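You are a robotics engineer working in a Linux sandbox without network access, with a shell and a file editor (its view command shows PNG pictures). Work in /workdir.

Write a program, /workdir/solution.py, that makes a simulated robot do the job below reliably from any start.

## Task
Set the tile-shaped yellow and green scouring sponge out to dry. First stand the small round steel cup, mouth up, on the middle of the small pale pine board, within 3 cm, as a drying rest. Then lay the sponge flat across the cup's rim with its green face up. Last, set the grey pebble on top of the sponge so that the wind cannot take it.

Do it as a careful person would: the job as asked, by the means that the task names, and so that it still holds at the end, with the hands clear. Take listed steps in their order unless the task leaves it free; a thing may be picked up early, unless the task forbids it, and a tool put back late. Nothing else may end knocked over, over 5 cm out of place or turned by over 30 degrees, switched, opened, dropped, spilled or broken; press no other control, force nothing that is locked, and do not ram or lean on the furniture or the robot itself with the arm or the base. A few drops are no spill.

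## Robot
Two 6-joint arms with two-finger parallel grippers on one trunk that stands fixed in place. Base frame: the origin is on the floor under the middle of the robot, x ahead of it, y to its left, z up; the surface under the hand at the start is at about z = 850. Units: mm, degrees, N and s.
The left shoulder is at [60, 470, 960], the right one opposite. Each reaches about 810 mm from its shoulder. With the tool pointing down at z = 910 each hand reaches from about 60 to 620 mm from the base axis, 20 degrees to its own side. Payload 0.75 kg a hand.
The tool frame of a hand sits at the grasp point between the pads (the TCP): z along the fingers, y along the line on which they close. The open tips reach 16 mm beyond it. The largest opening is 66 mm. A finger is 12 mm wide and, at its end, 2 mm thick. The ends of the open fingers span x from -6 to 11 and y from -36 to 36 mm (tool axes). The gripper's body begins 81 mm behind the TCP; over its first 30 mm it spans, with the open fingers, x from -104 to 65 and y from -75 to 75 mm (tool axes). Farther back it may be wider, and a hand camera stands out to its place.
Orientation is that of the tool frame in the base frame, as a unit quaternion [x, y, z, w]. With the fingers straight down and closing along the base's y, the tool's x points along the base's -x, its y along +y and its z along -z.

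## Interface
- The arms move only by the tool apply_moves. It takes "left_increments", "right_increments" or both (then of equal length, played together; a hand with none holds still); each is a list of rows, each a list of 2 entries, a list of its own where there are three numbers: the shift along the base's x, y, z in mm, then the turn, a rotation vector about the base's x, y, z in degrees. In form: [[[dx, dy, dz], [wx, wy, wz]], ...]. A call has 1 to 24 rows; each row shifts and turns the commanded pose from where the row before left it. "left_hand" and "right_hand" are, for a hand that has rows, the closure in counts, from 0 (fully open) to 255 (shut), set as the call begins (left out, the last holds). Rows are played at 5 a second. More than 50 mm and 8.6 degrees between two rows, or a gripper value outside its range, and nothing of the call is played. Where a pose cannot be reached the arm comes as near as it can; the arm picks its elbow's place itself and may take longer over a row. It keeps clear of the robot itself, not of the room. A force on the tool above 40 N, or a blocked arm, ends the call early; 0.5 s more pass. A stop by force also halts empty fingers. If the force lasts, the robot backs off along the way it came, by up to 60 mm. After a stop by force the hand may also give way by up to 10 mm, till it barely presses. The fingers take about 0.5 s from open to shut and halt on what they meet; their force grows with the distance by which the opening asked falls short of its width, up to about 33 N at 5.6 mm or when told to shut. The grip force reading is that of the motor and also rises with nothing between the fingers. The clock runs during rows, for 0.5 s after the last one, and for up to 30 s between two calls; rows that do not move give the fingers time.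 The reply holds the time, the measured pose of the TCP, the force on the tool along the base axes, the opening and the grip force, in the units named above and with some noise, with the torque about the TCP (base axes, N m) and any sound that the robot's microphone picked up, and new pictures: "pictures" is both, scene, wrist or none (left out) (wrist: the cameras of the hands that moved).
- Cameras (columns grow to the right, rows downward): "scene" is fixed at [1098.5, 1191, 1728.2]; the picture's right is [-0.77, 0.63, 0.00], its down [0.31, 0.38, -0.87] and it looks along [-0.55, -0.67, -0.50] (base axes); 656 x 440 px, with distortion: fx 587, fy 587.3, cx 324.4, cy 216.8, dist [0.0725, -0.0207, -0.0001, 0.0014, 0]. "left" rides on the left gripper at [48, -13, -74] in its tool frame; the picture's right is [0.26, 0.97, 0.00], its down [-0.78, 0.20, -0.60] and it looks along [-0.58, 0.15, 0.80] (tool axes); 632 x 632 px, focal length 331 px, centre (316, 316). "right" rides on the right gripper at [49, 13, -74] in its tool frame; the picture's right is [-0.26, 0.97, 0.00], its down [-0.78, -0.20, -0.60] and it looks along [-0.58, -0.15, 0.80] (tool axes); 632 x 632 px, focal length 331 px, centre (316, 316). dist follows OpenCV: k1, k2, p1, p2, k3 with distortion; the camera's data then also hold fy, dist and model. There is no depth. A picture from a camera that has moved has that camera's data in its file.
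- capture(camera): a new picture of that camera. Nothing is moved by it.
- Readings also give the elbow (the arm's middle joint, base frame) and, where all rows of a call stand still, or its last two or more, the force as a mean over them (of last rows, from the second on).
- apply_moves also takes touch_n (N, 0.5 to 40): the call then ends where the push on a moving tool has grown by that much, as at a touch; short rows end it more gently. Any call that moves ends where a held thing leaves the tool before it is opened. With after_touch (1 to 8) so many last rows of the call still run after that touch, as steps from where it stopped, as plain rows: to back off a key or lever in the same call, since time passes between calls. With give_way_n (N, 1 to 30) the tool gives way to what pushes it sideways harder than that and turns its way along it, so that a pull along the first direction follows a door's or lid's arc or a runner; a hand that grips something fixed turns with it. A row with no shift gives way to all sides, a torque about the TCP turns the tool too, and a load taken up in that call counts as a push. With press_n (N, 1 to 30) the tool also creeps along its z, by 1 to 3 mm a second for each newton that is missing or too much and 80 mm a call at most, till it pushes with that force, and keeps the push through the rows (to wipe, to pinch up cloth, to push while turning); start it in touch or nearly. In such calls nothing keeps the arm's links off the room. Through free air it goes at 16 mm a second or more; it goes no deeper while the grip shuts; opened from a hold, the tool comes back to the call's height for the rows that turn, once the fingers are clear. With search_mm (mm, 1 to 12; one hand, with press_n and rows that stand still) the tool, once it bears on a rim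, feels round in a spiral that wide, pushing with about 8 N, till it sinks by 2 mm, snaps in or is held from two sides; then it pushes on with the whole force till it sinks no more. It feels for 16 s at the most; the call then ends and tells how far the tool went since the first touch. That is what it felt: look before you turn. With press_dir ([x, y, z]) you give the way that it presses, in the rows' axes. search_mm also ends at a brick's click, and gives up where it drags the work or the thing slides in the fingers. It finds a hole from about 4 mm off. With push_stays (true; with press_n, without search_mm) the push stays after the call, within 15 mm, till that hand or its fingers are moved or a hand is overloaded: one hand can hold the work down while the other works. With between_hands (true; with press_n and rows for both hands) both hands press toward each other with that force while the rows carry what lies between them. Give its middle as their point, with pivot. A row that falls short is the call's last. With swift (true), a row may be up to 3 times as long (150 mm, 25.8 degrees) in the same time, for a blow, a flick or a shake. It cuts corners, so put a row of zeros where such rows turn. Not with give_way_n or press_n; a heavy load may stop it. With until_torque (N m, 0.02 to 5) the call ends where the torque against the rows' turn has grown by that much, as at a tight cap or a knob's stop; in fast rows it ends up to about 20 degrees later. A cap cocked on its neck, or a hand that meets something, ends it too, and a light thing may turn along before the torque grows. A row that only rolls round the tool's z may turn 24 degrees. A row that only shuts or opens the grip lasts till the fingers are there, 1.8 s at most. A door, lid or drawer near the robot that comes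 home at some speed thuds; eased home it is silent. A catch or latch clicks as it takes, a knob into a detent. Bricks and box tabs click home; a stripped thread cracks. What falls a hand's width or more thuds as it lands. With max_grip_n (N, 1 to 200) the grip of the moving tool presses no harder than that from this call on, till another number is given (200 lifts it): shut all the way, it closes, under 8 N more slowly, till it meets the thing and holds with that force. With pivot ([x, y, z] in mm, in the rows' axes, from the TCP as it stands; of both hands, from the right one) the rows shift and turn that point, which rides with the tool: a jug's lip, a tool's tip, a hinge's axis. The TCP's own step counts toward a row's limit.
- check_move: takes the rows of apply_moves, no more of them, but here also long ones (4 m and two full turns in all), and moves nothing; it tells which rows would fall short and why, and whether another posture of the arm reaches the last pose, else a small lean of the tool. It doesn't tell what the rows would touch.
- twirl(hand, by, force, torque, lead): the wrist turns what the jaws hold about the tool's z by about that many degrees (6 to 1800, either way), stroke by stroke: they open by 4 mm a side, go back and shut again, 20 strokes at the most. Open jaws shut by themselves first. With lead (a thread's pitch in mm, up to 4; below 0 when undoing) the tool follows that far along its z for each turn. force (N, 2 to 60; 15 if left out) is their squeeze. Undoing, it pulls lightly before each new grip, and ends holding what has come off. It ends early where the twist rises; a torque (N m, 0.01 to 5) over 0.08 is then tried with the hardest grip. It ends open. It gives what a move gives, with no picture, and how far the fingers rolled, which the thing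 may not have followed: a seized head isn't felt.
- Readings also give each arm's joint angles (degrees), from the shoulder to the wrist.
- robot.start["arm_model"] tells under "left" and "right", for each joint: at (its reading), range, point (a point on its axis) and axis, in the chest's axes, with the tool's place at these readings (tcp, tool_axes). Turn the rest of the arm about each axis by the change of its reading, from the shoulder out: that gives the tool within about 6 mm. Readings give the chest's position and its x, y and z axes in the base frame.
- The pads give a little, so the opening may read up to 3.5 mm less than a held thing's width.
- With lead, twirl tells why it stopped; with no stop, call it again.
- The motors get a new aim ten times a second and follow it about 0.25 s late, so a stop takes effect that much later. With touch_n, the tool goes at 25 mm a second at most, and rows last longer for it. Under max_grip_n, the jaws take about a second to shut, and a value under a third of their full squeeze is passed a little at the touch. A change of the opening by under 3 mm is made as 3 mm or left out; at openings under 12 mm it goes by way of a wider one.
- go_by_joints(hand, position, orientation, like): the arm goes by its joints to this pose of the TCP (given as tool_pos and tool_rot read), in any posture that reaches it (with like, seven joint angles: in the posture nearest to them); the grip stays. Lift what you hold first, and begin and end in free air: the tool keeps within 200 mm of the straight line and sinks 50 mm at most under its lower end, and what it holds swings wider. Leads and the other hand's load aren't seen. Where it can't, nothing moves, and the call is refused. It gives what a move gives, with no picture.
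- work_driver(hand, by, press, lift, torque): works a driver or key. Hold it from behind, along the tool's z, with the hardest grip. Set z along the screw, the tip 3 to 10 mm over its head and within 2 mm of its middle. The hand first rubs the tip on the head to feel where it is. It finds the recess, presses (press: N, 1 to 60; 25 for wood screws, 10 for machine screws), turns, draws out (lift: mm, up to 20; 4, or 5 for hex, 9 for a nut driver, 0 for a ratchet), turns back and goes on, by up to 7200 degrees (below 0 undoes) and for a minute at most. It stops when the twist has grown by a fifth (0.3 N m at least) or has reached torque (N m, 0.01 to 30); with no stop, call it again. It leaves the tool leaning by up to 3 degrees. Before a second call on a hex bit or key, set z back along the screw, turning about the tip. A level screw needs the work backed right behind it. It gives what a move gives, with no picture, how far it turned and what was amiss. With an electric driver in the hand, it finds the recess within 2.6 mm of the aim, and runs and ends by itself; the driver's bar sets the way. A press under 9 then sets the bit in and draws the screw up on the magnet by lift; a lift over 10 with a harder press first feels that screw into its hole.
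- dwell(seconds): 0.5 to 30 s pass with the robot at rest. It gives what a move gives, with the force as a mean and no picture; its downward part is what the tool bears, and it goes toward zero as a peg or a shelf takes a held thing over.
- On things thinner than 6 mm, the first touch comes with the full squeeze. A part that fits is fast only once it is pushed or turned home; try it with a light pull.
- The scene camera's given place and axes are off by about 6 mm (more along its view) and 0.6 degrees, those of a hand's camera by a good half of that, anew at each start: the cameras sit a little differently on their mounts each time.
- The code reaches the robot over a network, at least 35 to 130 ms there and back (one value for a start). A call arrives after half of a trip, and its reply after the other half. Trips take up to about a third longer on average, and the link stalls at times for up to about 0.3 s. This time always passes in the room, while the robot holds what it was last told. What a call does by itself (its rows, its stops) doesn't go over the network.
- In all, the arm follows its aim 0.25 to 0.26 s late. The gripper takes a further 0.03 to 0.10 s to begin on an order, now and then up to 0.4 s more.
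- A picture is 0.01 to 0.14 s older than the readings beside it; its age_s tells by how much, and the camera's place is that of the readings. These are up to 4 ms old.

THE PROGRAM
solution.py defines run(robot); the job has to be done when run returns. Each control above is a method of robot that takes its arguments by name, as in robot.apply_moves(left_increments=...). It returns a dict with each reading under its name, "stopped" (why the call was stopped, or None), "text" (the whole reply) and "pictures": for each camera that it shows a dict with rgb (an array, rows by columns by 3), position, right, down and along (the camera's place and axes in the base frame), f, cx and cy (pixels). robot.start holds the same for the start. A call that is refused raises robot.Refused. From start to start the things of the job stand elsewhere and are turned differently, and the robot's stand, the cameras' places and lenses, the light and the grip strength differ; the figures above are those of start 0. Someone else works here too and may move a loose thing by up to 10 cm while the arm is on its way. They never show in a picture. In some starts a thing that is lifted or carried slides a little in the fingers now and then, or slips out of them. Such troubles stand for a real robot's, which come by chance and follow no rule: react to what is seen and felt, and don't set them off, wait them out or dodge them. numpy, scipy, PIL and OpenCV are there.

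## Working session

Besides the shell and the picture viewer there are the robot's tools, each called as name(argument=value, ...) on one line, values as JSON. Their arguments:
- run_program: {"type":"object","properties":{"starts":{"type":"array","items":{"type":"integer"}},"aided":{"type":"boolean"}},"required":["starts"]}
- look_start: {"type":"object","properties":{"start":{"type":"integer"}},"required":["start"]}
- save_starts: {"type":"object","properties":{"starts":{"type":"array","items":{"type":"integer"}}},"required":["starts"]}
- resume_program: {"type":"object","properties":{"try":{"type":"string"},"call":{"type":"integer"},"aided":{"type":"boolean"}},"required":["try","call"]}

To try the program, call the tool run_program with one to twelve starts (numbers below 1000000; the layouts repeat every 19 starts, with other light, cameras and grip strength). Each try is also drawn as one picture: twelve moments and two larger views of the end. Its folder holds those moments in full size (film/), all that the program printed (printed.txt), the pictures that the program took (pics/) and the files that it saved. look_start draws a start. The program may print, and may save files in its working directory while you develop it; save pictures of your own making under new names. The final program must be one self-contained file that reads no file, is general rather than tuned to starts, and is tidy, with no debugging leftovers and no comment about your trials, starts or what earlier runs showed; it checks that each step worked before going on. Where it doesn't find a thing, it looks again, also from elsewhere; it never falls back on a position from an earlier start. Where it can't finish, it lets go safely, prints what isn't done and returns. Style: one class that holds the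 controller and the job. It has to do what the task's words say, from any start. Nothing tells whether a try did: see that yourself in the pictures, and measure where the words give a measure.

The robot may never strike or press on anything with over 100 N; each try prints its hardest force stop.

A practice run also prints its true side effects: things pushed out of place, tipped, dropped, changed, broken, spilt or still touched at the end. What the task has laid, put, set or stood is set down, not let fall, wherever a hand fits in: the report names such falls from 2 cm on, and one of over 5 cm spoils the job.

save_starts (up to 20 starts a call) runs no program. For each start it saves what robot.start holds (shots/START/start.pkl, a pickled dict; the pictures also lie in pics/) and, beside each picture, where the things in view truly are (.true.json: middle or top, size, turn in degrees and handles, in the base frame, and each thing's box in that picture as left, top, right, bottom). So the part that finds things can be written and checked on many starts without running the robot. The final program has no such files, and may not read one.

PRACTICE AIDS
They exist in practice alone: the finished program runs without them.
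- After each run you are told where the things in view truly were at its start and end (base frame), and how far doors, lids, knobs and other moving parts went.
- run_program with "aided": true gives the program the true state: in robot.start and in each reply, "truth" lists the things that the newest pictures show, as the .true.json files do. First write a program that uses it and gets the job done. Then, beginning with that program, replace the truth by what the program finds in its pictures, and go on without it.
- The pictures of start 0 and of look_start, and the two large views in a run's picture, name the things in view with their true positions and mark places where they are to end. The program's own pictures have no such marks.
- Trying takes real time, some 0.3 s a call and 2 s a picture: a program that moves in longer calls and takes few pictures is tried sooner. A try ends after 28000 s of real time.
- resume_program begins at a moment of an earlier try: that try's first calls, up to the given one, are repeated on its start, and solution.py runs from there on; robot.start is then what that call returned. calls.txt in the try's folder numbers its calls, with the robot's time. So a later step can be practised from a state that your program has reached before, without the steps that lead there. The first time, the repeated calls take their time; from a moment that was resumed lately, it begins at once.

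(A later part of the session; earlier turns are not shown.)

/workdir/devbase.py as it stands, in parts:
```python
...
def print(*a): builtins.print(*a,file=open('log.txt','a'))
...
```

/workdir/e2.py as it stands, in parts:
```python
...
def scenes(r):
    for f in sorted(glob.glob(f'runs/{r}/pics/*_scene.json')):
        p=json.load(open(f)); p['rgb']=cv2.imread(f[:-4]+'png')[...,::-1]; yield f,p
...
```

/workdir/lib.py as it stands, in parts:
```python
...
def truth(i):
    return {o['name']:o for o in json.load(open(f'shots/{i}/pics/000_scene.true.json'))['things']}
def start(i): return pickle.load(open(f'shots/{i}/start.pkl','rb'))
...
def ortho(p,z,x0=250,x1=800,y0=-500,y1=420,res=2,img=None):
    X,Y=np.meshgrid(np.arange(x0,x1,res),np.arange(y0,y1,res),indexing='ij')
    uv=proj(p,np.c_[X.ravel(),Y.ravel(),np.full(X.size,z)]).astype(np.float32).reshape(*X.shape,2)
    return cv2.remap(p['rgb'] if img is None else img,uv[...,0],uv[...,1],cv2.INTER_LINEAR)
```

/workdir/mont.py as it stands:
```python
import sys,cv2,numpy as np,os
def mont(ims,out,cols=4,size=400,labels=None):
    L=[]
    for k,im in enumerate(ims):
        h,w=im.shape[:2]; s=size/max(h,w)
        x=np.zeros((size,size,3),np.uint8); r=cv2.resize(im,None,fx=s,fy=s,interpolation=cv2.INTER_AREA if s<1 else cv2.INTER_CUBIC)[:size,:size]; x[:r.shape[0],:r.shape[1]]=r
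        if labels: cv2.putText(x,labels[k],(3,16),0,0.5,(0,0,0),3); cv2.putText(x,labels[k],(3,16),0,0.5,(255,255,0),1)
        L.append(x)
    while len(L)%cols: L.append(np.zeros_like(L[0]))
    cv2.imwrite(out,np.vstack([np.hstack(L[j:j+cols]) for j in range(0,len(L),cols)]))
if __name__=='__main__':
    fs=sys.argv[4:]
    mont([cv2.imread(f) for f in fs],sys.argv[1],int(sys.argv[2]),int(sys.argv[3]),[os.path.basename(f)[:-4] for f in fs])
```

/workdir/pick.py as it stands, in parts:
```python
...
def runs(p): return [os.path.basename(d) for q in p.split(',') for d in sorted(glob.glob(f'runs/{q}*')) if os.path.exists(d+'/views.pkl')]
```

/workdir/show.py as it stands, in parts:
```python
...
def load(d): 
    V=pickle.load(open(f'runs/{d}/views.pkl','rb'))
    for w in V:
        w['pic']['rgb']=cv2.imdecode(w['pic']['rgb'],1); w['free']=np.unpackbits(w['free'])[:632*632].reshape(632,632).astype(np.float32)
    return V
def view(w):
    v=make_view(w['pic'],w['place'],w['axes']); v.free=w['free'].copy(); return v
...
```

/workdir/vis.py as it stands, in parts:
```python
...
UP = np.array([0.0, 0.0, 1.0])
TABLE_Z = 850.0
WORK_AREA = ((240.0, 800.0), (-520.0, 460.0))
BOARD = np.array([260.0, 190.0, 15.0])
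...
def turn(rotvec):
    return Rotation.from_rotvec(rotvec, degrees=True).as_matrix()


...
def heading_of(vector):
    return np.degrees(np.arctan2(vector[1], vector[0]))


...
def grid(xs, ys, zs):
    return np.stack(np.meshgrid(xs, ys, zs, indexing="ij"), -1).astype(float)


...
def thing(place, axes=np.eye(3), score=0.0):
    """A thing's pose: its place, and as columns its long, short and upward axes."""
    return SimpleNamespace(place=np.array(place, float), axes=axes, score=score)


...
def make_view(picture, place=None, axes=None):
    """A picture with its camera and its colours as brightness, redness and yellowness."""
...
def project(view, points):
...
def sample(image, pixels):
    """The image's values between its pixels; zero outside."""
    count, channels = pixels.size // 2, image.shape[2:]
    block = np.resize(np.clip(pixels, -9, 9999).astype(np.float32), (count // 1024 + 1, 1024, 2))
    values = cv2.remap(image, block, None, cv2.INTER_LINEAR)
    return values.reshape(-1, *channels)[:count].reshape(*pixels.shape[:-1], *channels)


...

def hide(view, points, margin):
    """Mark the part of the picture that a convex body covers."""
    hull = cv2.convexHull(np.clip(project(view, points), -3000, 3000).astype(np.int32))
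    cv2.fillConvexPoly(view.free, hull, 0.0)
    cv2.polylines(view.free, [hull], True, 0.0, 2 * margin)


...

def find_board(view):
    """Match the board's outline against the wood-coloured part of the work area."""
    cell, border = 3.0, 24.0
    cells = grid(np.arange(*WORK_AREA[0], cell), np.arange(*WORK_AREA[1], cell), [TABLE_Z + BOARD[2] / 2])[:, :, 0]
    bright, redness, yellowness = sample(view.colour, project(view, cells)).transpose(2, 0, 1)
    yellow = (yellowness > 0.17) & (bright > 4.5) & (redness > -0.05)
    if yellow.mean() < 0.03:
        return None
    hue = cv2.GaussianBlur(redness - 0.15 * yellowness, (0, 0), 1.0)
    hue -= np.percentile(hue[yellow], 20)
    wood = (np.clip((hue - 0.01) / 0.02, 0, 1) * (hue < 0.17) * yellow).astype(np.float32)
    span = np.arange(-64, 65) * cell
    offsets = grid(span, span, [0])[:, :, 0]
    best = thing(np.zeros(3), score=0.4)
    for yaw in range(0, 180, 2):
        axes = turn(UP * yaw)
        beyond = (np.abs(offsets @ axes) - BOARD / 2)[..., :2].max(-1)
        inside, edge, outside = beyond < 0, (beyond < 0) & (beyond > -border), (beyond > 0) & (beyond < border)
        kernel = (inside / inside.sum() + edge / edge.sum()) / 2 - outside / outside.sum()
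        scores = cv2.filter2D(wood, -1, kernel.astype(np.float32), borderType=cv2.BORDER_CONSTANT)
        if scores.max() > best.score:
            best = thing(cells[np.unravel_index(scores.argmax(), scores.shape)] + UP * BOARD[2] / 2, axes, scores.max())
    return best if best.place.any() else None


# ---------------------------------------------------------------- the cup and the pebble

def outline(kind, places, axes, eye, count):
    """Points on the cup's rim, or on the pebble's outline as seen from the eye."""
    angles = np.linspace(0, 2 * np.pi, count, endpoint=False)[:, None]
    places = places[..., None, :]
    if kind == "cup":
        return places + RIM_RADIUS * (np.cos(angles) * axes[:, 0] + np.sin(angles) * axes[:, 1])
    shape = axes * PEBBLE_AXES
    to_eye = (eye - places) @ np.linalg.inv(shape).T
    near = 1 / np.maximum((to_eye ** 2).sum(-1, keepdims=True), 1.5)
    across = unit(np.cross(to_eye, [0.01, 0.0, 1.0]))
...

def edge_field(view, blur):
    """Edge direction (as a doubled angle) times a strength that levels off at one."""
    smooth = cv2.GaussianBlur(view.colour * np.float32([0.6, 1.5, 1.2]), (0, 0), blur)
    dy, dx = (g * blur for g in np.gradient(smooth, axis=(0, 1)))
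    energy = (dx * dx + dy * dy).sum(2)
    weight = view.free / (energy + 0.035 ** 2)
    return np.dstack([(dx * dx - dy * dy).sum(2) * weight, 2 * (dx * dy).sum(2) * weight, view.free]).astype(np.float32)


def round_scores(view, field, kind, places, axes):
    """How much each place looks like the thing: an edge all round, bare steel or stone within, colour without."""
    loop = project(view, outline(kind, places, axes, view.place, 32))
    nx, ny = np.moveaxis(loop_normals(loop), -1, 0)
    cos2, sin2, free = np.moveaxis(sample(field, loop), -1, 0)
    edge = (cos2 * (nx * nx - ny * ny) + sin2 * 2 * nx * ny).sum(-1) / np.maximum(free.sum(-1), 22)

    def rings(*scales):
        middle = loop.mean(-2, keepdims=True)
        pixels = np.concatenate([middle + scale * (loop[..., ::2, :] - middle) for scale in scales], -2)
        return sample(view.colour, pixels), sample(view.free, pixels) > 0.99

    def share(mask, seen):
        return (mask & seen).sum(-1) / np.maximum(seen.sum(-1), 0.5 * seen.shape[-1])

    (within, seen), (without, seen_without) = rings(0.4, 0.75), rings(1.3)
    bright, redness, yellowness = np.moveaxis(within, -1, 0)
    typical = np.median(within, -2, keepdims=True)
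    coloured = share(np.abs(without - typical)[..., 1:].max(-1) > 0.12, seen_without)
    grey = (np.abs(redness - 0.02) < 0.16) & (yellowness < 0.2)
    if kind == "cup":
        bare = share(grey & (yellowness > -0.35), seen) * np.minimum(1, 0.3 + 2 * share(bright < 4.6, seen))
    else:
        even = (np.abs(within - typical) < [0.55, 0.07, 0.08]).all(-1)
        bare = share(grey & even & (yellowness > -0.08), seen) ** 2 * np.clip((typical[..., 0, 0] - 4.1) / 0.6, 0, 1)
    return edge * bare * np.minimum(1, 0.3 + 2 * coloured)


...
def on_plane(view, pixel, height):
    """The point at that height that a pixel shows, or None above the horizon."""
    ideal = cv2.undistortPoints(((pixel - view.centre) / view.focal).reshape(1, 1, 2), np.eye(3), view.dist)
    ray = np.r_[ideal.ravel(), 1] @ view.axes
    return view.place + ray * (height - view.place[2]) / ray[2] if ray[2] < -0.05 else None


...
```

```bash
cd /workdir && sed -n 295,420p job.py; cat devtail.py
```

```text
        return self.follow(view, kind, guess) or self.search(view, kind, guess.place, span, guess.place[2] + np.arange(-24, 13, 12))

    def sight(self, view, hand, kind):
        """Find a known thing near where it was, and remember it."""
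        seen = self.find_again(view, kind, 24)
        if seen is None:
            raise RuntimeError(f"the {kind} is no longer where it was")
        return self.note(view, hand, kind, seen)

    def note(self, view, hand, kind, seen):
        """Remember a sighting. A sponge, or a whole rim seen from aside, that looks about level shows how the hand leans."""
        swivel, tcp = self.swivel(hand), self.tcp(hand)
        righting = tilting(seen.axes[:, 2]).T
        lean = swivel.T @ righting @ swivel @ self.lean[hand]
        vague_rim = kind == "cup" and (seen.score < 0.75 or slant(unit(view.place - seen.place)) < 25)
        if kind == "pebble" or (vague_rim and slant(seen.axes[:, 2]) < 10):
            seen = thing(seen.place, righting @ seen.axes)
        elif slant(lean[:, 2]) < 9:
            self.lean[hand] = lean
            seen = thing(tcp + righting @ (seen.place - tcp), righting @ seen.axes)
        self.known[kind] = seen
        return seen

    def look_pose(self, hand, place):
        """The most upright pose in reach from which the hand's camera has the place in full view, or None."""
        heading = heading_of(place - self.shoulder[hand])
        for tilt, back in ((0, 30), (10, 30), (20, 20), (30, 20), (35, 40), (35, 90)):
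            axes = tool_axes(heading, tilt)
            tcp = place - 125 * axes[:, 2] - way(heading) * back
            if posture_cost(self.shoulder[hand], tcp + UP * 20, axes) < np.inf:
                return tcp, axes
        return None

    def go_over(self, hand, place):
        pose = self.look_pose(hand, place)
        if pose is None:
            raise RuntimeError(f"the {hand} hand cannot look that far")
        self.park(*set(HANDS) - {hand})
        self.travel(hand, *pose)

    def look_for(self, hand, kind, around):
        """Look down on a place with one hand and search its surroundings."""
        self.go_over(hand, around)
        view, lowest = self.hand_view(hand), TABLE_Z + PLACE_HEIGHT[kind]
        seen = self.search(view, kind, around, 135, np.arange(lowest - 12, max(lowest, around[2]) + 30, 15))
        return seen and self.note(view, hand, kind, seen)

    def survey(self):
        """With the hands out of the way, take a scene picture and find the board in it."""
        self.park(*HANDS)
        for _ in range(3):
            self.scene = make_view(self.capture("scene"))
            board = find_board(self.scene)
            if board:
                self.board = thing(board.place + self.scene_shift, board.axes)
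                return
        raise RuntimeError("the board is not in sight")

    def scene_candidates(self, kind):
        """Matches in the scene picture for a thing on the table or the board, as the hands would place them."""
        height, eye = TABLE_Z + PLACE_HEIGHT[kind], self.scene.place
        if kind == "sponge":
            found = sponge_candidates(self.scene, height, 0.5, 0.3)
        else:
            found = round_candidates(self.scene, kind, grid(np.arange(*WORK_AREA[0], 3), np.arange(*WORK_AREA[1], 3), [height]))
        for each in found:
            on_board = each.place + (eye - each.place) * BOARD[2] / (eye[2] - height) + self.scene_shift
            each.place = on_board if beyond_board(self.board, on_board) < 0 else each.place + self.scene_shift
        if kind == "pebble" and "cup" in self.known:
            found = [each for each in found if apart(each.place, self.known["cup"].place) > 45]
        return [each for each in found if each.score > 0.33]

    def tie_scene(self, cup, within):
        """Learn how the scene camera's places differ from a hand's, from the cup as both see it."""
        for each in self.scene_candidates("cup"):
            if apart(each.place, cup.place) < within:
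                change = (cup.place - each.place) * [1, 1, 0]
                self.scene_shift = self.scene_shift + change
                self.board.place = self.board.place + change
                return True
        return False

    def nearer_hand(self, place):
        return min(HANDS, key=lambda hand: apart(place, self.shoulder[hand]))

    def locate(self, kind, hand):
        """Find a thing with a hand's camera: where it was last seen, by the scene picture, or all over the table."""
        def leads():
            if kind in self.known:
                yield self.known[kind].place
            self.survey()
            yield from (each.place for each in self.scene_candidates(kind)[:3])
            yield from grid([400, 590], [270, 90, -90, -290], [TABLE_Z + PLACE_HEIGHT[kind]]).reshape(-1, 3)

        for place in leads():
            looker = hand if hand and self.look_pose(hand, place) else self.nearer_hand(place)
            if self.look_pose(looker, place) and self.look_for(looker, kind, place):
                return looker
        self.known.pop(kind, None)
        raise RuntimeError(f"the {kind} is not to be found")

    # ------------------------------------------------------------ planning

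    def room_around(self, points, ignore):
        """The least gap between the points and the other things."""
        gaps = [np.maximum(apart(points, each.place) - RADIUS[kind],
                           points[:, 2] - (each.place[2] - PLACE_HEIGHT[kind] + THICKNESS[kind])).min()
                for kind, each in self.known.items() if kind not in ignore]
        if points[:, 2].min() < self.board.place[2] and beyond_board(self.board, points[points[:, 2].argmin()]) > 0:
            gaps.append(np.maximum(beyond_board(self.board, points), points[:, 2] - self.board.place[2]).min() + 10)
        return min(gaps, default=np.inf)

    def grip_options(self, kind, target, headings, ignore):
        """For each hand, tilt and side, the cost and the heading of the best grip on a thing so placed."""
        options = {}
        for hand, tilt, side in product(HANDS, range(0, 46, 5), (-1, 1) if kind == "cup" else (0,)):
            bearing = heading_of(target.place - self.shoulder[hand])
            for heading, cost in headings or [(bearing + off, 0) for off in (0, -20, 20, -45, 45)]:
                tcp, axes = grip_pose(kind, target, heading, tilt, side)
                above = tcp + UP * 50 - way(bearing) * 8
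                cost += max(posture_cost(self.shoulder[hand], place, axes) for place in (tcp, above))
                if cost < options.get((hand, tilt, side), (np.inf,))[0]:
                    cost += max(0, 25 - self.room_around(tcp + GRIPPER @ axes.T, ignore)) ** 2 / 10
                    options[hand, tilt, side] = min(options.get((hand, tilt, side), (np.inf,)), (cost, heading))
        return options



# ================================================================ development logging
import pickle, traceback
np.set_printoptions(suppress=True, linewidth=200, precision=1)
NAME = {"cup": "pastry ring", "pebble": "cloth weight", "sponge": "scouring sponge", "board": "pine board"}
def _log(*a):
    with open("log.txt", "a") as f: print(*a, file=f)
class Spy:
    def __init__(s, r): s.r = r; s.start = r.start; s.Refused = r.Refused; s.T = {}; s.n = 0; s.see(r.start)
    def see(s, r):
        for o in r.get("truth") or []: s.T[o["name"]] = o
        return r
    def apply_moves(s, **k):
        s.n += 1; r = s.r.apply_moves(**k)
        if r["stopped"] or "short" in r["text"] or "reach" in r["text"]: _log("   TEXT", r["text"].split("chest axes")[-1][50:400].replace("\n", " | "))
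        return s.see(r)
    def capture(s, **k): s.n += 1; return s.see(s.r.capture(**k))
class Dev(SpongeDrying):
    def __init__(s, r):
        s.views = []; s.fits = []; super().__init__(Spy(r))
    def true(s, kind):
        o = s.robot.T.get(NAME[kind])
        if not o: return None
        if "corners" in o: return np.mean(o["corners"], 0) + UP
        return np.array(o["centre"]) + UP * {"cup": 15.5, "pebble": 0.5, "board": 8}[kind]
    def capture(s, c):
        p = super().capture(c); s.rgb = p["rgb"]; s.pic = p; return p
    def hand_view(s, h, **k):
        v = super().hand_view(h, **k); v.n = s.robot.n; s.view = v
        s.views.append(dict(n=v.n, hand=h, pic=s.pic, place=v.place, axes=v.axes, free=v.free, tcp=s.tcp(h), tool=s.axes(h), width=s.width(h), held=s.held and (s.held.kind, s.held_pose().__dict__), truth=dict(s.robot.T), fits=[]))
        return v
    def rec(s, how, kind, f, guess):
        if s.views: s.views[-1]["fits"].append((how, kind, f and f.__dict__, guess))
        t = s.true(kind)
        _log(f"#{s.robot.n} {how} {kind}", "NONE" if f is None else f"{f.place} sc {f.score:.2f} slant {slant(f.axes[:, 2]):.1f} yaw {heading_of(f.axes[:, 0]) % 180:.0f}" + ("" if t is None else f" -true {f.place - t}"))
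        return f
    def search(s, v, kind, around, *a): return s.rec("search", kind, super().search(v, kind, around, *a), dict(place=around))
    def follow(s, v, kind, g): return s.rec("follow", kind, super().follow(v, kind, g), dict(g.__dict__))
    def shift(s, h, d, *a):
        super().shift(h, d, *a); _log(f"      #{s.robot.n} {h[0]} by {d} at {s.tcp(h)} lag {s.lag[h]} w {s.width(h)} q5 {s.now[h + '_joint angles'][4:6]}")
    def set_fingers(s, h, *a, **k):
        super().set_fingers(h, *a, **k); _log(f"#{s.robot.n} fingers {h} {s.width(h)} F {s.now[h + '_grasp_force']}")
        if s.width(h) < 62 or s.tcp(h)[2] < 975: s.peek(h)
    def peek(s, h):
        if PEEK:
            c = s.camera[h]; n = c.pictures; c.pictures = 99; s.hand_view(h); c.pictures = n
            _log("   true", {k: s.true(k) for k in STACK}, [s.robot.T.get(NAME[k], {}).get("tilt") for k in STACK], "tcp", s.tcp(h))
    def lower(s, h, *a, **k):
        r = super().lower(h, *a, **k); _log(f"#{s.robot.n} lowered, over goal {s.tcp(h) - a[0]}")
        if s.held: s.peek(h)
        return r
    def plan(s, *a):
        p = super().plan(*a); _log(f"#{s.robot.n} t={s.now['time']} PLAN", {k: (round(float(v), 1) if isinstance(v, float) else v) for k, v in p.__dict__.items()}); return p
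    def count_steps(s):
        n = super().count_steps()
        _log(f"#{s.robot.n} STEPS {n} board", s.board.place, {k: x.place.round() for k, x in s.known.items()}, "shift", s.scene_shift, "cup-board", s.rest and (s.rest.place - s.board.place))
        T = {k: s.true(k) for k in ["board"] + STACK}
        if all(v is not None for v in T.values()): _log("   TRUE cup-board", T["cup"] - T["board"], "sponge-cup", T["sponge"] - T["cup"], "pebble-sponge", T["pebble"] - T["sponge"])
        return n
    def tie_scene(s, *a):
        r = super().tie_scene(*a); _log(f"#{s.robot.n} tie", r, s.scene_shift); return r
    def recover(s):
        _log(f"#{s.robot.n} TROUBLE", traceback.format_exc().splitlines()[-1]); super().recover()
def run(robot):
    d = Dev(robot)
    try: d.run()
    except Exception: _log(traceback.format_exc()); print(traceback.format_exc()[-600:])
    finally:
        for v in d.views: v["free"] = np.packbits(v["free"] > .5); v["pic"] = dict(v["pic"], rgb=cv2.imencode(".png", v["pic"]["rgb"])[1])
        pickle.dump(d.views, open("views.pkl", "wb")); _log("END t", d.now["time"], "calls", d.robot.n)
PEEK = False
ROUNDS = 7
```

```bash
cd /workdir && cat t1.py lib.py e2.py pick.py brief.sh mis.py; ls runs | tail -30; ls shots/0 shots/0/pics
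```

```text
from lib import *
from vis import *
import time,sys
from multiprocessing import Pool
cv2.setNumThreads(1)
np.set_printoptions(suppress=True,linewidth=200,precision=0)
def one(i):
    s=start(i); T=truth(i); v=make_view(s['pictures']['scene'])
    b=find_board(v); 
    sp=sponge_candidates(v,880,.5,.3); es=(sp[0].place-np.mean(T['scouring sponge']['corners'],0))[:2] if sp else np.array([999,999])
    o=dict(i=i,sponge=es,sps=sp[0].score if sp else 0,board=(b.place-T['pine board']['centre'])[:2] if b else np.array([999,999]),bs=b.score if b else 0,yaw=(heading_of(b.axes[:,0])-T['pine board']['yaw'])%180-90 if b else 99)
    for k,n in(('cup','pastry ring'),('pebble','cloth weight')):
        c=round_candidates(v,k,grid(np.arange(*WORK_AREA[0],3),np.arange(*WORK_AREA[1],3),[850+PLACE_HEIGHT[k]]))
        if k=='pebble': c=[x for x in c if apart(x.place,np.array(T['pastry ring']['centre'])+np.r_[es,0])>50]
        r=[j for j,x in enumerate(c) if apart(x.place,np.array(T[n]['centre'])+np.r_[es,0])<35]
        o[k+'rank']=r[0] if r else -1; o[k]=(c[r[0]].place-T[n]['centre'])[:2] if r else np.array([999,999]); o[k+'s']=c[r[0]].score if r else 0
        o[k+'false']=[(x.place[:2].round().tolist(),round(float(x.score),2)) for j,x in enumerate(c) if j not in r][:1]
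    return o
if __name__=='__main__':
    R=Pool(2).map(one,range(100)); pickle.dump(R,open('t1.pkl','wb'))
    rel=np.array([o['board']-(o['cup']+o['sponge'])/2 for o in R]); d=np.linalg.norm(rel,axis=1)
    print('board rel pct',np.percentile(d,[50,75,90,95]).round(1),'bad',[(o['i'],int(x),int(o['yaw'])) for o,x in zip(R,d) if x>12 and o['cuprank']>=0])
    print('sponge',[(o['i'],round(o['sps'],2)) for o in R if o['sps']<.6 or np.linalg.norm(o['sponge'])>60])
    for k in ('cup','pebble'):
        print(k,'score pct',np.percentile([o[k+'s'] for o in R],[5,25,50]).round(2).tolist()); print([(o['i'],o[k+'rank'],round(float(o[k+'s']),2),o[k+'false']) for o in R if o[k+'rank']!=0 or o[k+'s']<.36])
import pickle,json,numpy as np,cv2
from scipy.spatial.transform import Rotation as Rot
def proj(p,P):
    P=np.atleast_2d(P)-p['position']
    R=np.array([p['right'],p['down'],p['along']])
    c=P@R.T
    x,y=c[:,0]/c[:,2],c[:,1]/c[:,2]
    if 'dist' in p:
        k1,k2,p1,p2,k3=p['dist']; r2=x*x+y*y; k=1+k1*r2+k2*r2*r2+k3*r2**3
        x,y=x*k+2*p1*x*y+p2*(r2+2*x*x),y*k+p1*(r2+2*y*y)+2*p2*x*y
    return np.c_[p['f']*x+p['cx'],p.get('fy',p['f'])*y+p['cy']]
def truth(i):
    return {o['name']:o for o in json.load(open(f'shots/{i}/pics/000_scene.true.json'))['things']}
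def start(i): return pickle.load(open(f'shots/{i}/start.pkl','rb'))
def board_corners(o,z=865):
    a=np.radians(o['yaw']); u=np.array([np.cos(a),np.sin(a),0]); v=np.array([-np.sin(a),np.cos(a),0])
    c=np.array([o['centre'][0],o['centre'][1],z])
    return np.array([c+u*95*s+v*130*t for s,t in((1,1),(1,-1),(-1,-1),(-1,1))])
from mont import mont
def ortho(p,z,x0=250,x1=800,y0=-500,y1=420,res=2,img=None):
    X,Y=np.meshgrid(np.arange(x0,x1,res),np.arange(y0,y1,res),indexing='ij')
    uv=proj(p,np.c_[X.ravel(),Y.ravel(),np.full(X.size,z)]).astype(np.float32).reshape(*X.shape,2)
    return cv2.remap(p['rgb'] if img is None else img,uv[...,0],uv[...,1],cv2.INTER_LINEAR)
# board finder on every scene picture of the runs
from pick import *
import json,re
np.set_printoptions(suppress=True,precision=1,linewidth=200)
def scenes(r):
    for f in sorted(glob.glob(f'runs/{r}/pics/*_scene.json')):
        p=json.load(open(f)); p['rgb']=cv2.imread(f[:-4]+'png')[...,::-1]; yield f,p
if __name__=='__main__':
    f,p=next(scenes('010_start28')); print({k:v for k,v in p.items() if k!='rgb'})
from show import *
import glob,os
def montage(items,size=320,cols=5):
    M=[]
    for w,t in items:
        im=cv2.resize(draw(w)[:470],(size,size*470//632),interpolation=cv2.INTER_AREA); cv2.putText(im,t,(3,14),0,.45,(0,0,0),3); cv2.putText(im,t,(3,14),0,.45,(0,255,255),1); M.append(im)
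    while len(M)%cols: M.append(M[0]*0)
    cv2.imwrite('pics/a.png',np.vstack([np.hstack(M[j:j+cols]) for j in range(0,len(M),cols)]))
def runs(p): return [os.path.basename(d) for q in p.split(',') for d in sorted(glob.glob(f'runs/{q}*')) if os.path.exists(d+'/views.pkl')]
#!/bin/bash
# brief.sh RUN [from to]
awk -F'#' -v a=${2:-0} -v b=${3:-99999} '/^#/{split($2,x," "); n=x[1]} !/^      #/{if (n>=a && n<=b) print}' runs/$1/log.txt | grep -v "tie True\|fingers [lr].* F 0" | sed -e "s/array//g; s/'//g; s/ yaw [0-9]*//" | cut -c1-${W:-170}
import sys,glob,re
for d in sorted(glob.glob(f'runs/{sys.argv[1]}*')):
    L=[l.rstrip() for l in open(d+'/log.txt')]
    for i,l in enumerate(L):
        if 'TROUBLE' in l:
            print('==',d[5:])
            pre=[x for x in L[:i] if not x.startswith('      #') and 'tie' not in x][-int(sys.argv[2]):]
            post=[x for x in L[i:] if 'search' in x or 'follow' in x or 'TRUE' in x]
            post=[x for x in post if 'TRUE' in x][:1]
            before=[x for x in L[:i] if 'TRUE' in x][-1:]
            for x in before+pre+[l]+post: print(x[:140])
005_start0
005_start4
005_start9
006_start4
007_start4
008_start0
008_start1
008_start12
008_start2
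008_start4
008_start9
009_start0
009_start1
009_start14
009_start16
009_start17
009_start3
009_start4
009_start7
010_start10
010_start11
010_start13
010_start15
010_start18
010_start21
010_start28
010_start31
010_start5
010_start6
010_start8
shots/0:
pics
start.pkl

shots/0/pics:
000_left.json
000_left.png
000_left.true.json
000_right.json
000_right.png
000_right.true.json
000_scene.json
000_scene.png
000_scene.true.json
```

```bash
cd /workdir && cat > b1.py <<'E'
from lib import *
from vis import *
import pickle
R=pickle.load(open('t1.pkl','rb'))
rel=np.array([o['board']-(o['cup']+o['sponge'])/2 for o in R]); d=np.linalg.norm(rel,axis=1)
bad=[o['i'] for o,x in zip(R,d) if x>11 and o['cuprank']>=0]
print(bad)
ims=[]
for i in (bad+[28,31,18,0,1,2,3,4,5])[:20]:
    s=start(i); T=truth(i); c=T['pine board']['centre']
    im=ortho(s['pictures']['scene'],865,c[0]-220,c[0]+220,c[1]-220,c[1]+220,1.4)[...,::-1].copy()
    cv2.putText(im,str(i),(3,14),0,.5,(0,0,255),2); ims.append(im)
cv2.imwrite('pics/a.png',np.vstack([np.hstack(ims[j:j+5]) for j in range(0,20,5)]))
for i in range(19): 
    T=truth(i); print(i,np.round(T['pine board']['centre']),round(T['pine board']['yaw']), [k for k in T])
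E
python3 b1.py | cut -c1-220
```

```text
[28, 29, 33, 44, 49, 54, 57, 61, 77, 78, 98]
0 [541.   7. 857.] -96 ['pastry ring', 'pine board', 'scouring sponge', 'cloth weight']
1 [553. -38. 857.] 96 ['pastry ring', 'pine board', 'scouring sponge', 'cloth weight']
2 [ 448. -117.  857.] -81 ['pastry ring', 'pine board', 'scouring sponge', 'cloth weight']
3 [478. -82. 857.] 25 ['pastry ring', 'pine board', 'scouring sponge', 'cloth weight']
4 [465. -19. 857.] -122 ['pastry ring', 'pine board', 'scouring sponge', 'cloth weight']
5 [396. -77. 857.] -161 ['pastry ring', 'pine board', 'scouring sponge', 'cloth weight']
6 [578.  30. 857.] 175 ['pastry ring', 'pine board', 'scouring sponge', 'cloth weight']
7 [ 447. -107.  857.] 79 ['pastry ring', 'pine board', 'scouring sponge', 'cloth weight']
8 [438. -95. 857.] 110 ['pastry ring', 'pine board', 'scouring sponge', 'cloth weight']
9 [406.  18. 857.] 101 ['pastry ring', 'pine board', 'scouring sponge', 'cloth weight']
10 [525. -42. 857.] -144 ['pastry ring', 'pine board', 'scouring sponge', 'cloth weight']
11 [433. -62. 857.] 0 ['pastry ring', 'pine board', 'scouring sponge', 'cloth weight']
12 [ 598. -107.  857.] -98 ['pastry ring', 'pine board', 'scouring sponge', 'cloth weight']
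13 [512. -33. 857.] 124 ['pastry ring', 'pine board', 'scouring sponge', 'cloth weight']
14 [ 458. -154.  857.] -85 ['pastry ring', 'pine board', 'scouring sponge', 'cloth weight']
15 [448. -82. 857.] 85 ['pastry ring', 'pine board', 'scouring sponge', 'cloth weight']
16 [531. -28. 857.] 50 ['pastry ring', 'pine board', 'scouring sponge', 'cloth weight']
17 [572. -41. 857.] 116 ['pastry ring', 'pine board', 'scouring sponge', 'cloth weight']
18 [476. -87. 857.] -67 ['pastry ring', 'pine board', 'scouring sponge', 'cloth weight']
```

View /workdir/pics/a.png

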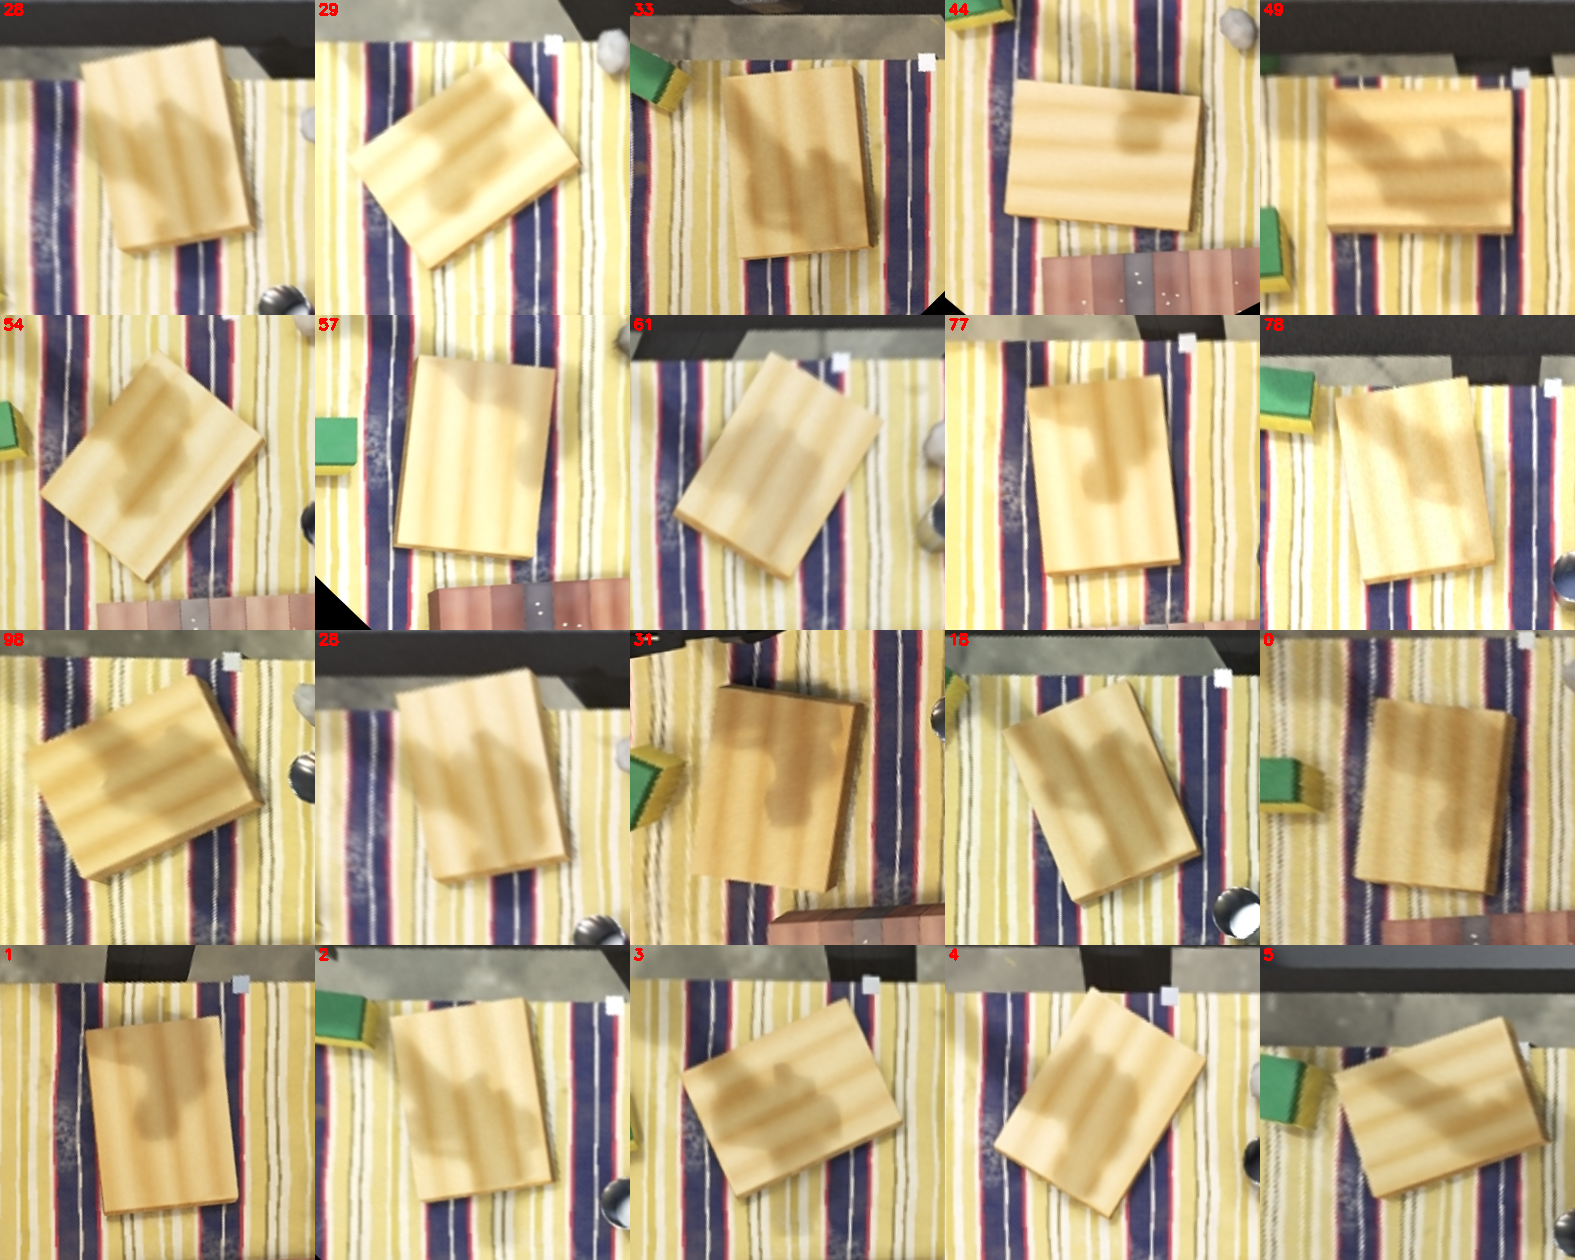

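```bash
cd /workdir && cat > b2.py <<'E'
from lib import *
from vis import *
from multiprocessing import Pool
import time,sys
cv2.setNumThreads(1)
def edges_of(colour, blur, floor=0.035):
    smooth = cv2.GaussianBlur(colour * np.float32([0.6, 1.5, 1.2]), (0, 0), blur)
    dy, dx = (g * blur for g in np.gradient(smooth, axis=(0, 1)))
    energy = (dx * dx + dy * dy).sum(2)
    weight = 1 / (energy + floor ** 2)
    return (dx * dx - dy * dy).sum(2) * weight, 2 * (dx * dy).sum(2) * weight
def find_board2(view,floor=0.035,lam=1.0,dbg=False):
    cell = 2.5
    cells = grid(np.arange(WORK_AREA[0][0]-40,WORK_AREA[0][1], cell), np.arange(*WORK_AREA[1], cell), [TABLE_Z + BOARD[2] / 2])[:, :, 0]
    colour = sample(view.colour, project(view, cells))
    cos2, sin2 = edges_of(colour, 1.0, floor)      # image x = base y
    bright, redness, yellowness = colour.transpose(2, 0, 1)
    wood = ((yellowness > 0.12) & (bright > 4.2) & (redness > -0.08)) * (1 - np.maximum(cos2,0))
    ray = view.place - cells.mean((0, 1))
    slip = ray * BOARD[2] / 2 / ray[2] * [1,1,0]
    span = np.arange(-76, 77) * cell
    offsets = grid(span, span, [0])[:, :, 0]
    best = thing(np.zeros(3), score=-1)
    for yaw in np.arange(0, 180, 1.5):
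        axes = turn(UP * yaw)
        beyond = np.abs(offsets @ axes) - BOARD / 2 - np.abs(slip @ axes)
        far = beyond[..., :2].max(-1)
        line = np.exp(-0.5 * (far / cell) ** 2) * np.where(beyond[..., 0] > beyond[..., 1], 1, -1)
        line /= np.abs(line).sum()
        inside, outside = (far < -6)&(far>-45), (far > 6) & (far < 30)
        kernel = inside / inside.sum() - 0.5*outside / outside.sum()
        a = np.radians(2 * yaw)
        scores = (cv2.filter2D((-cos2 * np.cos(a) + sin2 * np.sin(a)).astype(np.float32), -1, line.astype(np.float32), borderType=cv2.BORDER_CONSTANT)
             + lam*cv2.filter2D(wood.astype(np.float32), -1, kernel.astype(np.float32), borderType=cv2.BORDER_CONSTANT))
        if scores.max() > best.score:
            best = thing(cells[np.unravel_index(scores.argmax(), scores.shape)] + UP * BOARD[2] / 2, axes, scores.max())
    if dbg: return best,wood,cos2
    return best
def box_err(v,b,o):
    c=project(v,b.place+np.array(list(product([-.5,.5],[-.5,.5],[0,-1])))*BOARD@b.axes.T)
    mine=np.r_[c.min(0),c.max(0)]; box=np.array(o['box'],float)
    box[2:]+=0
    if box[0]<2 or box[1]<2 or box[2]>653 or box[3]>437: return np.array([np.nan]*2)
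    return (on_plane(v,(mine[:2]+mine[2:])/2,858)-on_plane(v,(box[:2]+box[2:])/2,858))[:2]
def one(i):
    s=start(i); T=truth(i); v=make_view(s['pictures']['scene']); t=time.time()
    b=find_board2(v,*ARG); t=time.time()-t
    return i,box_err(v,b,T['pine board']),(heading_of(b.axes[:,0])-T['pine board']['yaw'])%180-90,b.score,t,(b.place-T['pine board']['centre'])[:2]
if __name__=='__main__':
    print(truth(0)['pine board'])
    ARG=[float(a) for a in sys.argv[1:]]
    R=Pool(2).map(one,range(100))
    E=np.array([r[1] for r in R]); d=np.linalg.norm(E,axis=1)
    print('n',np.isfinite(d).sum(),'err pct',np.nanpercentile(d,[50,90,95,100]).round(1),'yaw',np.percentile([abs(r[2]) for r in R],[50,90,100]).round(1),'score',np.percentile([r[3] for r in R],[0,5,50]).round(2),'t',np.mean([r[4] for r in R]))
    print([(r[0],round(x),round(r[2]),round(float(r[3]),2)) for r,x in zip(R,d) if x>7 or abs(r[2])>4 and np.isfinite(x)])
    print([(r[0],r[5].round().tolist(),round(r[2])) for r,x in zip(R,d) if not np.isfinite(x)])
E
time python3 b2.py
```

```text
{'name': 'pine board', 'centre': [541.0, 7.0, 857.0], 'size': [190.0, 260.0, 15.0], 'yaw': -96.0, 'tilt': 0, 'foot_top_z': [850.0, 865.0], 'box': [142, 239, 264, 308]}
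n 100 err pct [ 4.4 10.5 13.6 17.7] yaw [0.5 2.  2.5] score [0.95 1.11 1.28] t 1.3845689272880555
[(2, 12, 0, 1.19), (7, 8, 0, 1.42), (11, 8, 0, 1.32), (15, 15, -1, 1.32), (28, 18, 0, 1.32), (30, 7, -2, 1.43), (31, 14, -1, 1.12), (33, 11, 1, 1.02), (40, 17, 0, 1.28), (47, 10, 0, 1.32), (52, 7, 1, 1.19), (54, 9, 1, 1.32), (57, 7, 0, 1.41), (59, 8, 2, 1.08), (60, 8, 0, 1.32), (62, 9, 2, 1.26), (68, 8, 0, 1.19), (69, 9, 0, 1.21), (71, 8, 2, 1.21), (72, 14, 0, 1.34), (78, 11, 0, 1.14), (87, 10, 0, 1.34), (91, 17, 0, 1.3), (97, 11, 0, 1.22), (98, 10, 0, 1.21)]
[]
real	1m11.968s
user	2m16.564s
sys	0m0.520s
```

```bash
cd /workdir && cat > b3.py <<'E'
from b2 import *
ims=[]
for i in [28,40,91,15,72,31,2,33,78,97,87,98]:
    s=start(i); T=truth(i); p=s['pictures']['scene']; v=make_view(p); b=find_board2(v)
    c=project(v,b.place+np.array(list(product([-.5,.5],[-.5,.5],[0,-1])))*BOARD@b.axes.T)
    box=np.array(T['pine board']['box']); m=(box[:2]+box[2:])//2; K=2.4; o=m-[82,55]
    im=cv2.warpAffine(p['rgb'][...,::-1],np.float32([[K,0,-K*o[0]],[0,K,-K*o[1]]]),(394,264),flags=cv2.INTER_CUBIC).copy()
    for q in c: cv2.circle(im,tuple(((q-o)*K).round().astype(int).tolist()),2,(255,0,0),-1)
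    cv2.rectangle(im,tuple(((box[:2]-o)*K).astype(int).tolist()),tuple(((box[2:]-o)*K).astype(int).tolist()),(0,200,0),1)
    cv2.putText(im,str(i),(3,14),0,.5,(0,0,255),2); ims.append(im)
cv2.imwrite('pics/a.png',np.vstack([np.hstack(ims[j:j+4]) for j in range(0,12,4)]))
E
python3 b3.py
```

```text
(no output)
```

View /workdir/pics/a.png

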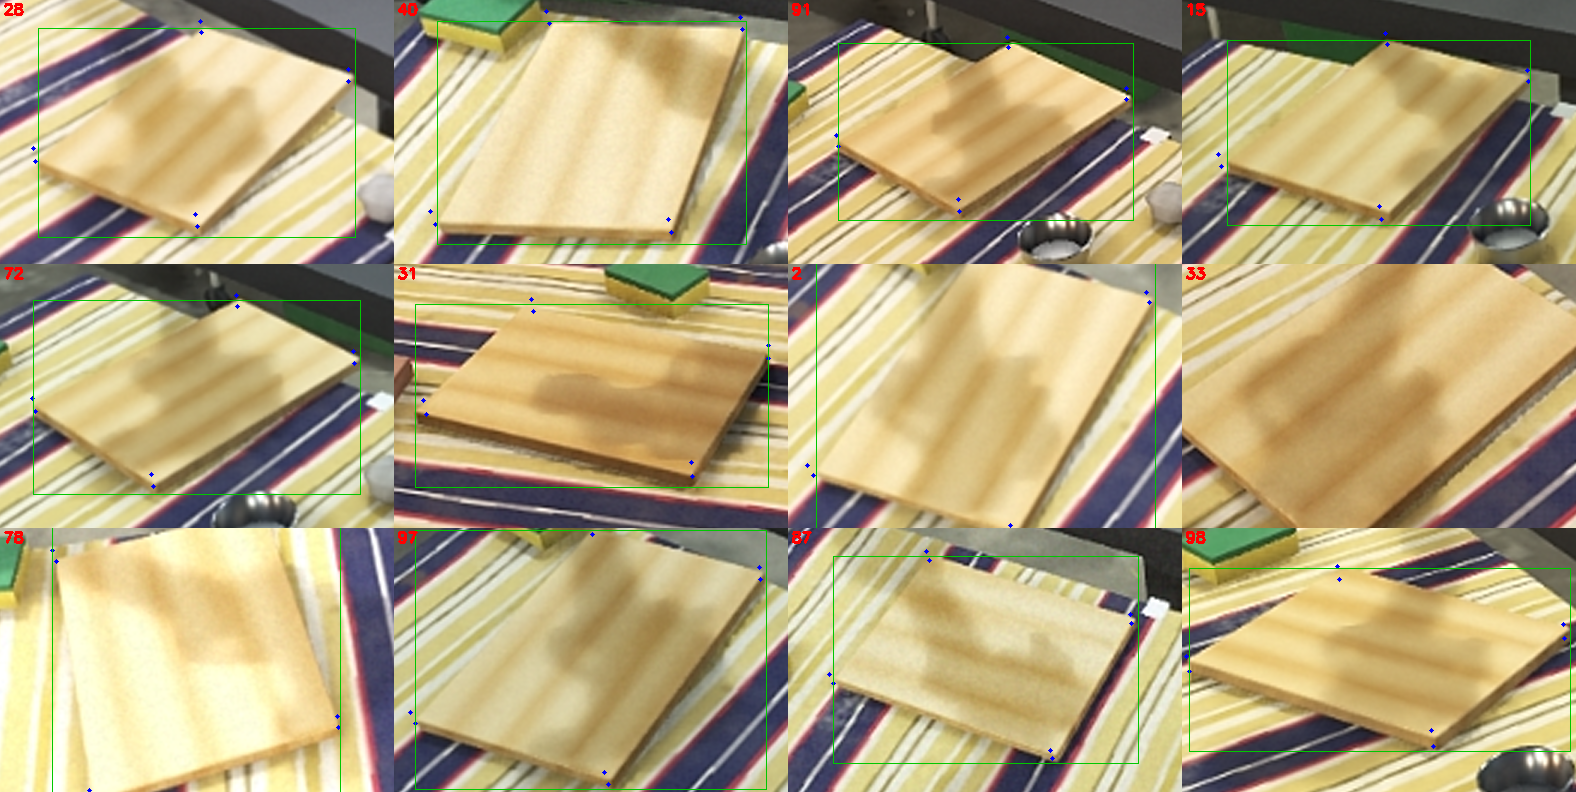

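```bash
cd /workdir && python3 - <<'E'
s=open('b2.py').read()
a=s.index('def find_board2'); b=s.index('def box_err')
s=s[:a]+'''def find_board2(view,floor=0.035,lam=1.0,foot=1.0,wid=2.5,dbg=False):
    cell = 2.5
    cells = grid(np.arange(WORK_AREA[0][0]-40,WORK_AREA[0][1], cell), np.arange(*WORK_AREA[1], cell), [TABLE_Z + BOARD[2]])[:, :, 0]
    colour = sample(view.colour, project(view, cells))
    cos2, sin2 = edges_of(colour, 1.0, floor)      # image x = base y
    bright, redness, yellowness = colour.transpose(2, 0, 1)
    wood = ((yellowness > 0.12) & (bright > 4.2) & (redness > -0.08)) * (1 - np.maximum(cos2,0))
    ray = view.place - cells.mean((0, 1))
    slip = ray * BOARD[2] / ray[2] * [1,1,0]
    span = np.arange(-76, 77) * cell
    offsets = grid(span, span, [0])[:, :, 0]
    best = thing(np.zeros(3), score=-1)
    for yaw in np.arange(0, 180, 1.5):
        axes = turn(UP * yaw)
        def border(shift):
            beyond = (np.abs((offsets-shift) @ axes) - BOARD / 2)[...,:2]
            far = beyond.max(-1)
            return far, np.exp(-0.5 * (far / wid) ** 2) * np.where(beyond[..., 0] > beyond[..., 1], 1, -1)
        top,line=border(0); low,foot_line=border(slip)
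        line=line+foot*foot_line*(top>2)
        line /= np.abs(line).sum()
        far=np.minimum(top,low)
        inside, outside = (top < -6)&(top>-45), (far > 6) & (far < 30)
        kernel = inside / inside.sum() - 0.5*outside / outside.sum()
        a = np.radians(2 * yaw)
        scores = (cv2.filter2D((-cos2 * np.cos(a) + sin2 * np.sin(a)).astype(np.float32), -1, line.astype(np.float32), borderType=cv2.BORDER_CONSTANT)
             + lam*cv2.filter2D(wood.astype(np.float32), -1, kernel.astype(np.float32), borderType=cv2.BORDER_CONSTANT))
        if scores.max() > best.score:
            best = thing(cells[np.unravel_index(scores.argmax(), scores.shape)], axes, scores.max())
    if dbg: return best,wood,cos2
    return best
'''+s[b:]
s=s.replace("box[2:]+=0","box-=0.5").replace("    print(truth(0)['pine board'])\n","")
open('b2.py','w').write(s)
E
time python3 b2.py 0.035 1 1 2.5; python3 b2.py 0.035 0.5 0.6 3
```

```text
n 100 err pct [  1.7   3.9   4.3 340.9] yaw [0.5 1.5 8. ] score [1.05 1.15 1.31] t 1.4425358533859254
[(5, 7, -1, 1.28), (12, 341, 8, 1.07)]
[]
n 100 err pct [1.9 3.9 4.6 7. ] yaw [0.5 1.1 2. ] score [0.72 0.82 0.93] t 1.4294976115226745
[(5, 7, -1, 0.89)]
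[]
real	1m15.580s
user	2m23.662s
sys	0m0.398s
```

```bash
cd /workdir && python3 - <<'E'
import re
s=open('vis.py').read()
a=s.index('def find_board'); b=s.index('# ---------------------------------------------------------------- the cup and the pebble')
new='''def find_board(view):
    """Match the board's edges, and its plain wood amid the cloth's stripes, in a plan view of the work area."""
    cell = 2.5
    (near, far), sides = WORK_AREA
    cells = grid(np.arange(near - 40, far, cell), np.arange(*sides, cell), [TABLE_Z + BOARD[2]])[:, :, 0]
    colour = sample(view.colour, project(view, cells))
    cos2, sin2 = edge_directions(colour, 1.0)
    bright, redness, yellowness = colour.transpose(2, 0, 1)
    wood = ((yellowness > 0.12) & (bright > 4.2) & (redness > -0.08)) * (1 - np.maximum(cos2, 0))
    to_eye = view.place - cells.mean((0, 1))
    foot_shift = to_eye * BOARD[2] / to_eye[2]
    span = np.arange(-76, 77) * cell
    offsets = grid(span, span, [0])[:, :, 0]

    def match(image, kernel):
        return cv2.filter2D(image.astype(np.float32), -1, kernel.astype(np.float32), borderType=cv2.BORDER_CONSTANT)

    def border(points):
        """Distance outside the outline, and the outline itself: positive at the ends, negative along the sides."""
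        beyond = (np.abs(points) - BOARD / 2)[..., :2]
        return beyond.max(-1), np.exp(-0.5 * (beyond.max(-1) / 3) ** 2) * np.sign(beyond[..., 0] - beyond[..., 1])

    best = thing(np.zeros(3), score=0.55)
    for yaw in np.arange(0, 180, 1.5):
        axes = turn(UP * yaw)
        (off_top, top), (off_foot, foot) = border(offsets @ axes), border((offsets - foot_shift) @ axes)
        lines = top + 0.6 * foot * (off_top > 2)
        within, around = np.abs(off_top + 25) < 20, np.abs(np.minimum(off_top, off_foot) - 18) < 12
        across_ends = sin2 * np.sin(np.radians(2 * yaw)) - cos2 * np.cos(np.radians(2 * yaw))
        scores = match(across_ends, lines / np.abs(lines).sum()) + match(wood, within / within.sum() / 2 - around / around.sum() / 4)
        if scores.max() > best.score:
            best = thing(cells[np.unravel_index(scores.argmax(), scores.shape)], axes, scores.max())
    return best if best.place.any() else None


'''
s=s[:a]+new+s[b:]
a=s.index('def edge_field'); b=s.index('def round_scores')
s=s[:a]+'''def edge_field(view, blur):
    """The edge directions where the picture is free, and the mask of that."""
    return np.dstack([*edge_directions(view.colour, blur), np.ones_like(view.free)]).astype(np.float32) * view.free[..., None]


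'''+s[b:]
s=s.replace('''def hide(view, points, margin):''','''def edge_directions(colour, blur):
    """Cosine and sine of twice the gradient's angle, times a strength that levels off at one."""
    smooth = cv2.GaussianBlur(colour * np.float32([0.6, 1.5, 1.2]), (0, 0), blur)
    dy, dx = (g * blur for g in np.gradient(smooth, axis=(0, 1)))
    energy = (dx * dx + dy * dy).sum(2) + 0.035 ** 2
    return (dx * dx - dy * dy).sum(2) / energy, 2 * (dx * dy).sum(2) / energy


def hide(view, points, margin):''')
open('vis.py','w').write(s)
E
cat > b4.py <<'E'
from e2 import *
from vis import *
from b2 import box_err
from multiprocessing import Pool
cv2.setNumThreads(1)
def one(r):
    out=[]
    for f,p in scenes(r):
        v=make_view(p); b=find_board(v)
        t=f[:-4]+'true.json'; e=None
        if os.path.exists(t):
            o=[o for o in json.load(open(t))['things'] if o['name']=='pine board']
            if o and b: e=box_err(v,b,o[0])
        out.append((*(b.place[:2] if b else (0,0)),heading_of(b.axes[:,0]) if b else 0,b.score if b else 0))
    return r,np.array(out)
if __name__=='__main__':
    for r,o in Pool(2).map(one,runs('009,010')):
        m=np.median(o[:,:2],0); print(r,len(o),'dev',np.linalg.norm(o[:,:2]-m,axis=1).round().astype(int).tolist(),'minscore',o[:,3].min().round(2))
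E
time python3 b4.py
```

```text
009_start0 5 dev [0, 0, 0, 0, 0] minscore 0.77
009_start1 5 dev [0, 0, 0, 0, 0] minscore 0.96
009_start14 6 dev [2, 0, 0, 0, 0, 0] minscore 0.8
009_start16 6 dev [0, 0, 0, 2, 0, 2] minscore 0.86
009_start17 7 dev [0, 0, 0, 0, 0, 0, 0] minscore 0.9
009_start3 6 dev [0, 0, 0, 0, 0, 0] minscore 0.87
009_start4 5 dev [0, 0, 0, 0, 0] minscore 0.9
009_start7 6 dev [2, 2, 0, 0, 0, 0] minscore 1.04
010_start10 16 dev [0, 0, 0, 0, 0, 0, 0, 0, 0, 0, 0, 0, 0, 0, 0, 0] minscore 0.9
010_start11 13 dev [0, 0, 0, 0, 0, 0, 0, 0, 0, 0, 0, 0, 0] minscore 0.83
010_start13 6 dev [0, 0, 2, 0, 0, 0] minscore 0.83
010_start15 5 dev [0, 0, 0, 0, 0] minscore 0.87
010_start18 9 dev [2, 0, 0, 0, 0, 2, 0, 0, 0] minscore 0.79
010_start21 6 dev [0, 0, 0, 0, 0, 0] minscore 0.81
010_start28 9 dev [0, 0, 0, 0, 0, 0, 0, 0, 0] minscore 0.89
010_start31 9 dev [2, 2, 2, 0, 2, 0, 0, 0, 0] minscore 0.65
010_start5 5 dev [0, 0, 0, 8, 8] minscore 0.84
010_start6 6 dev [0, 0, 0, 0, 0, 2] minscore 0.97
010_start8 5 dev [2, 0, 0, 0, 0] minscore 1.02
real	1m58.563s
user	3m49.949s
sys	0m0.449s
```

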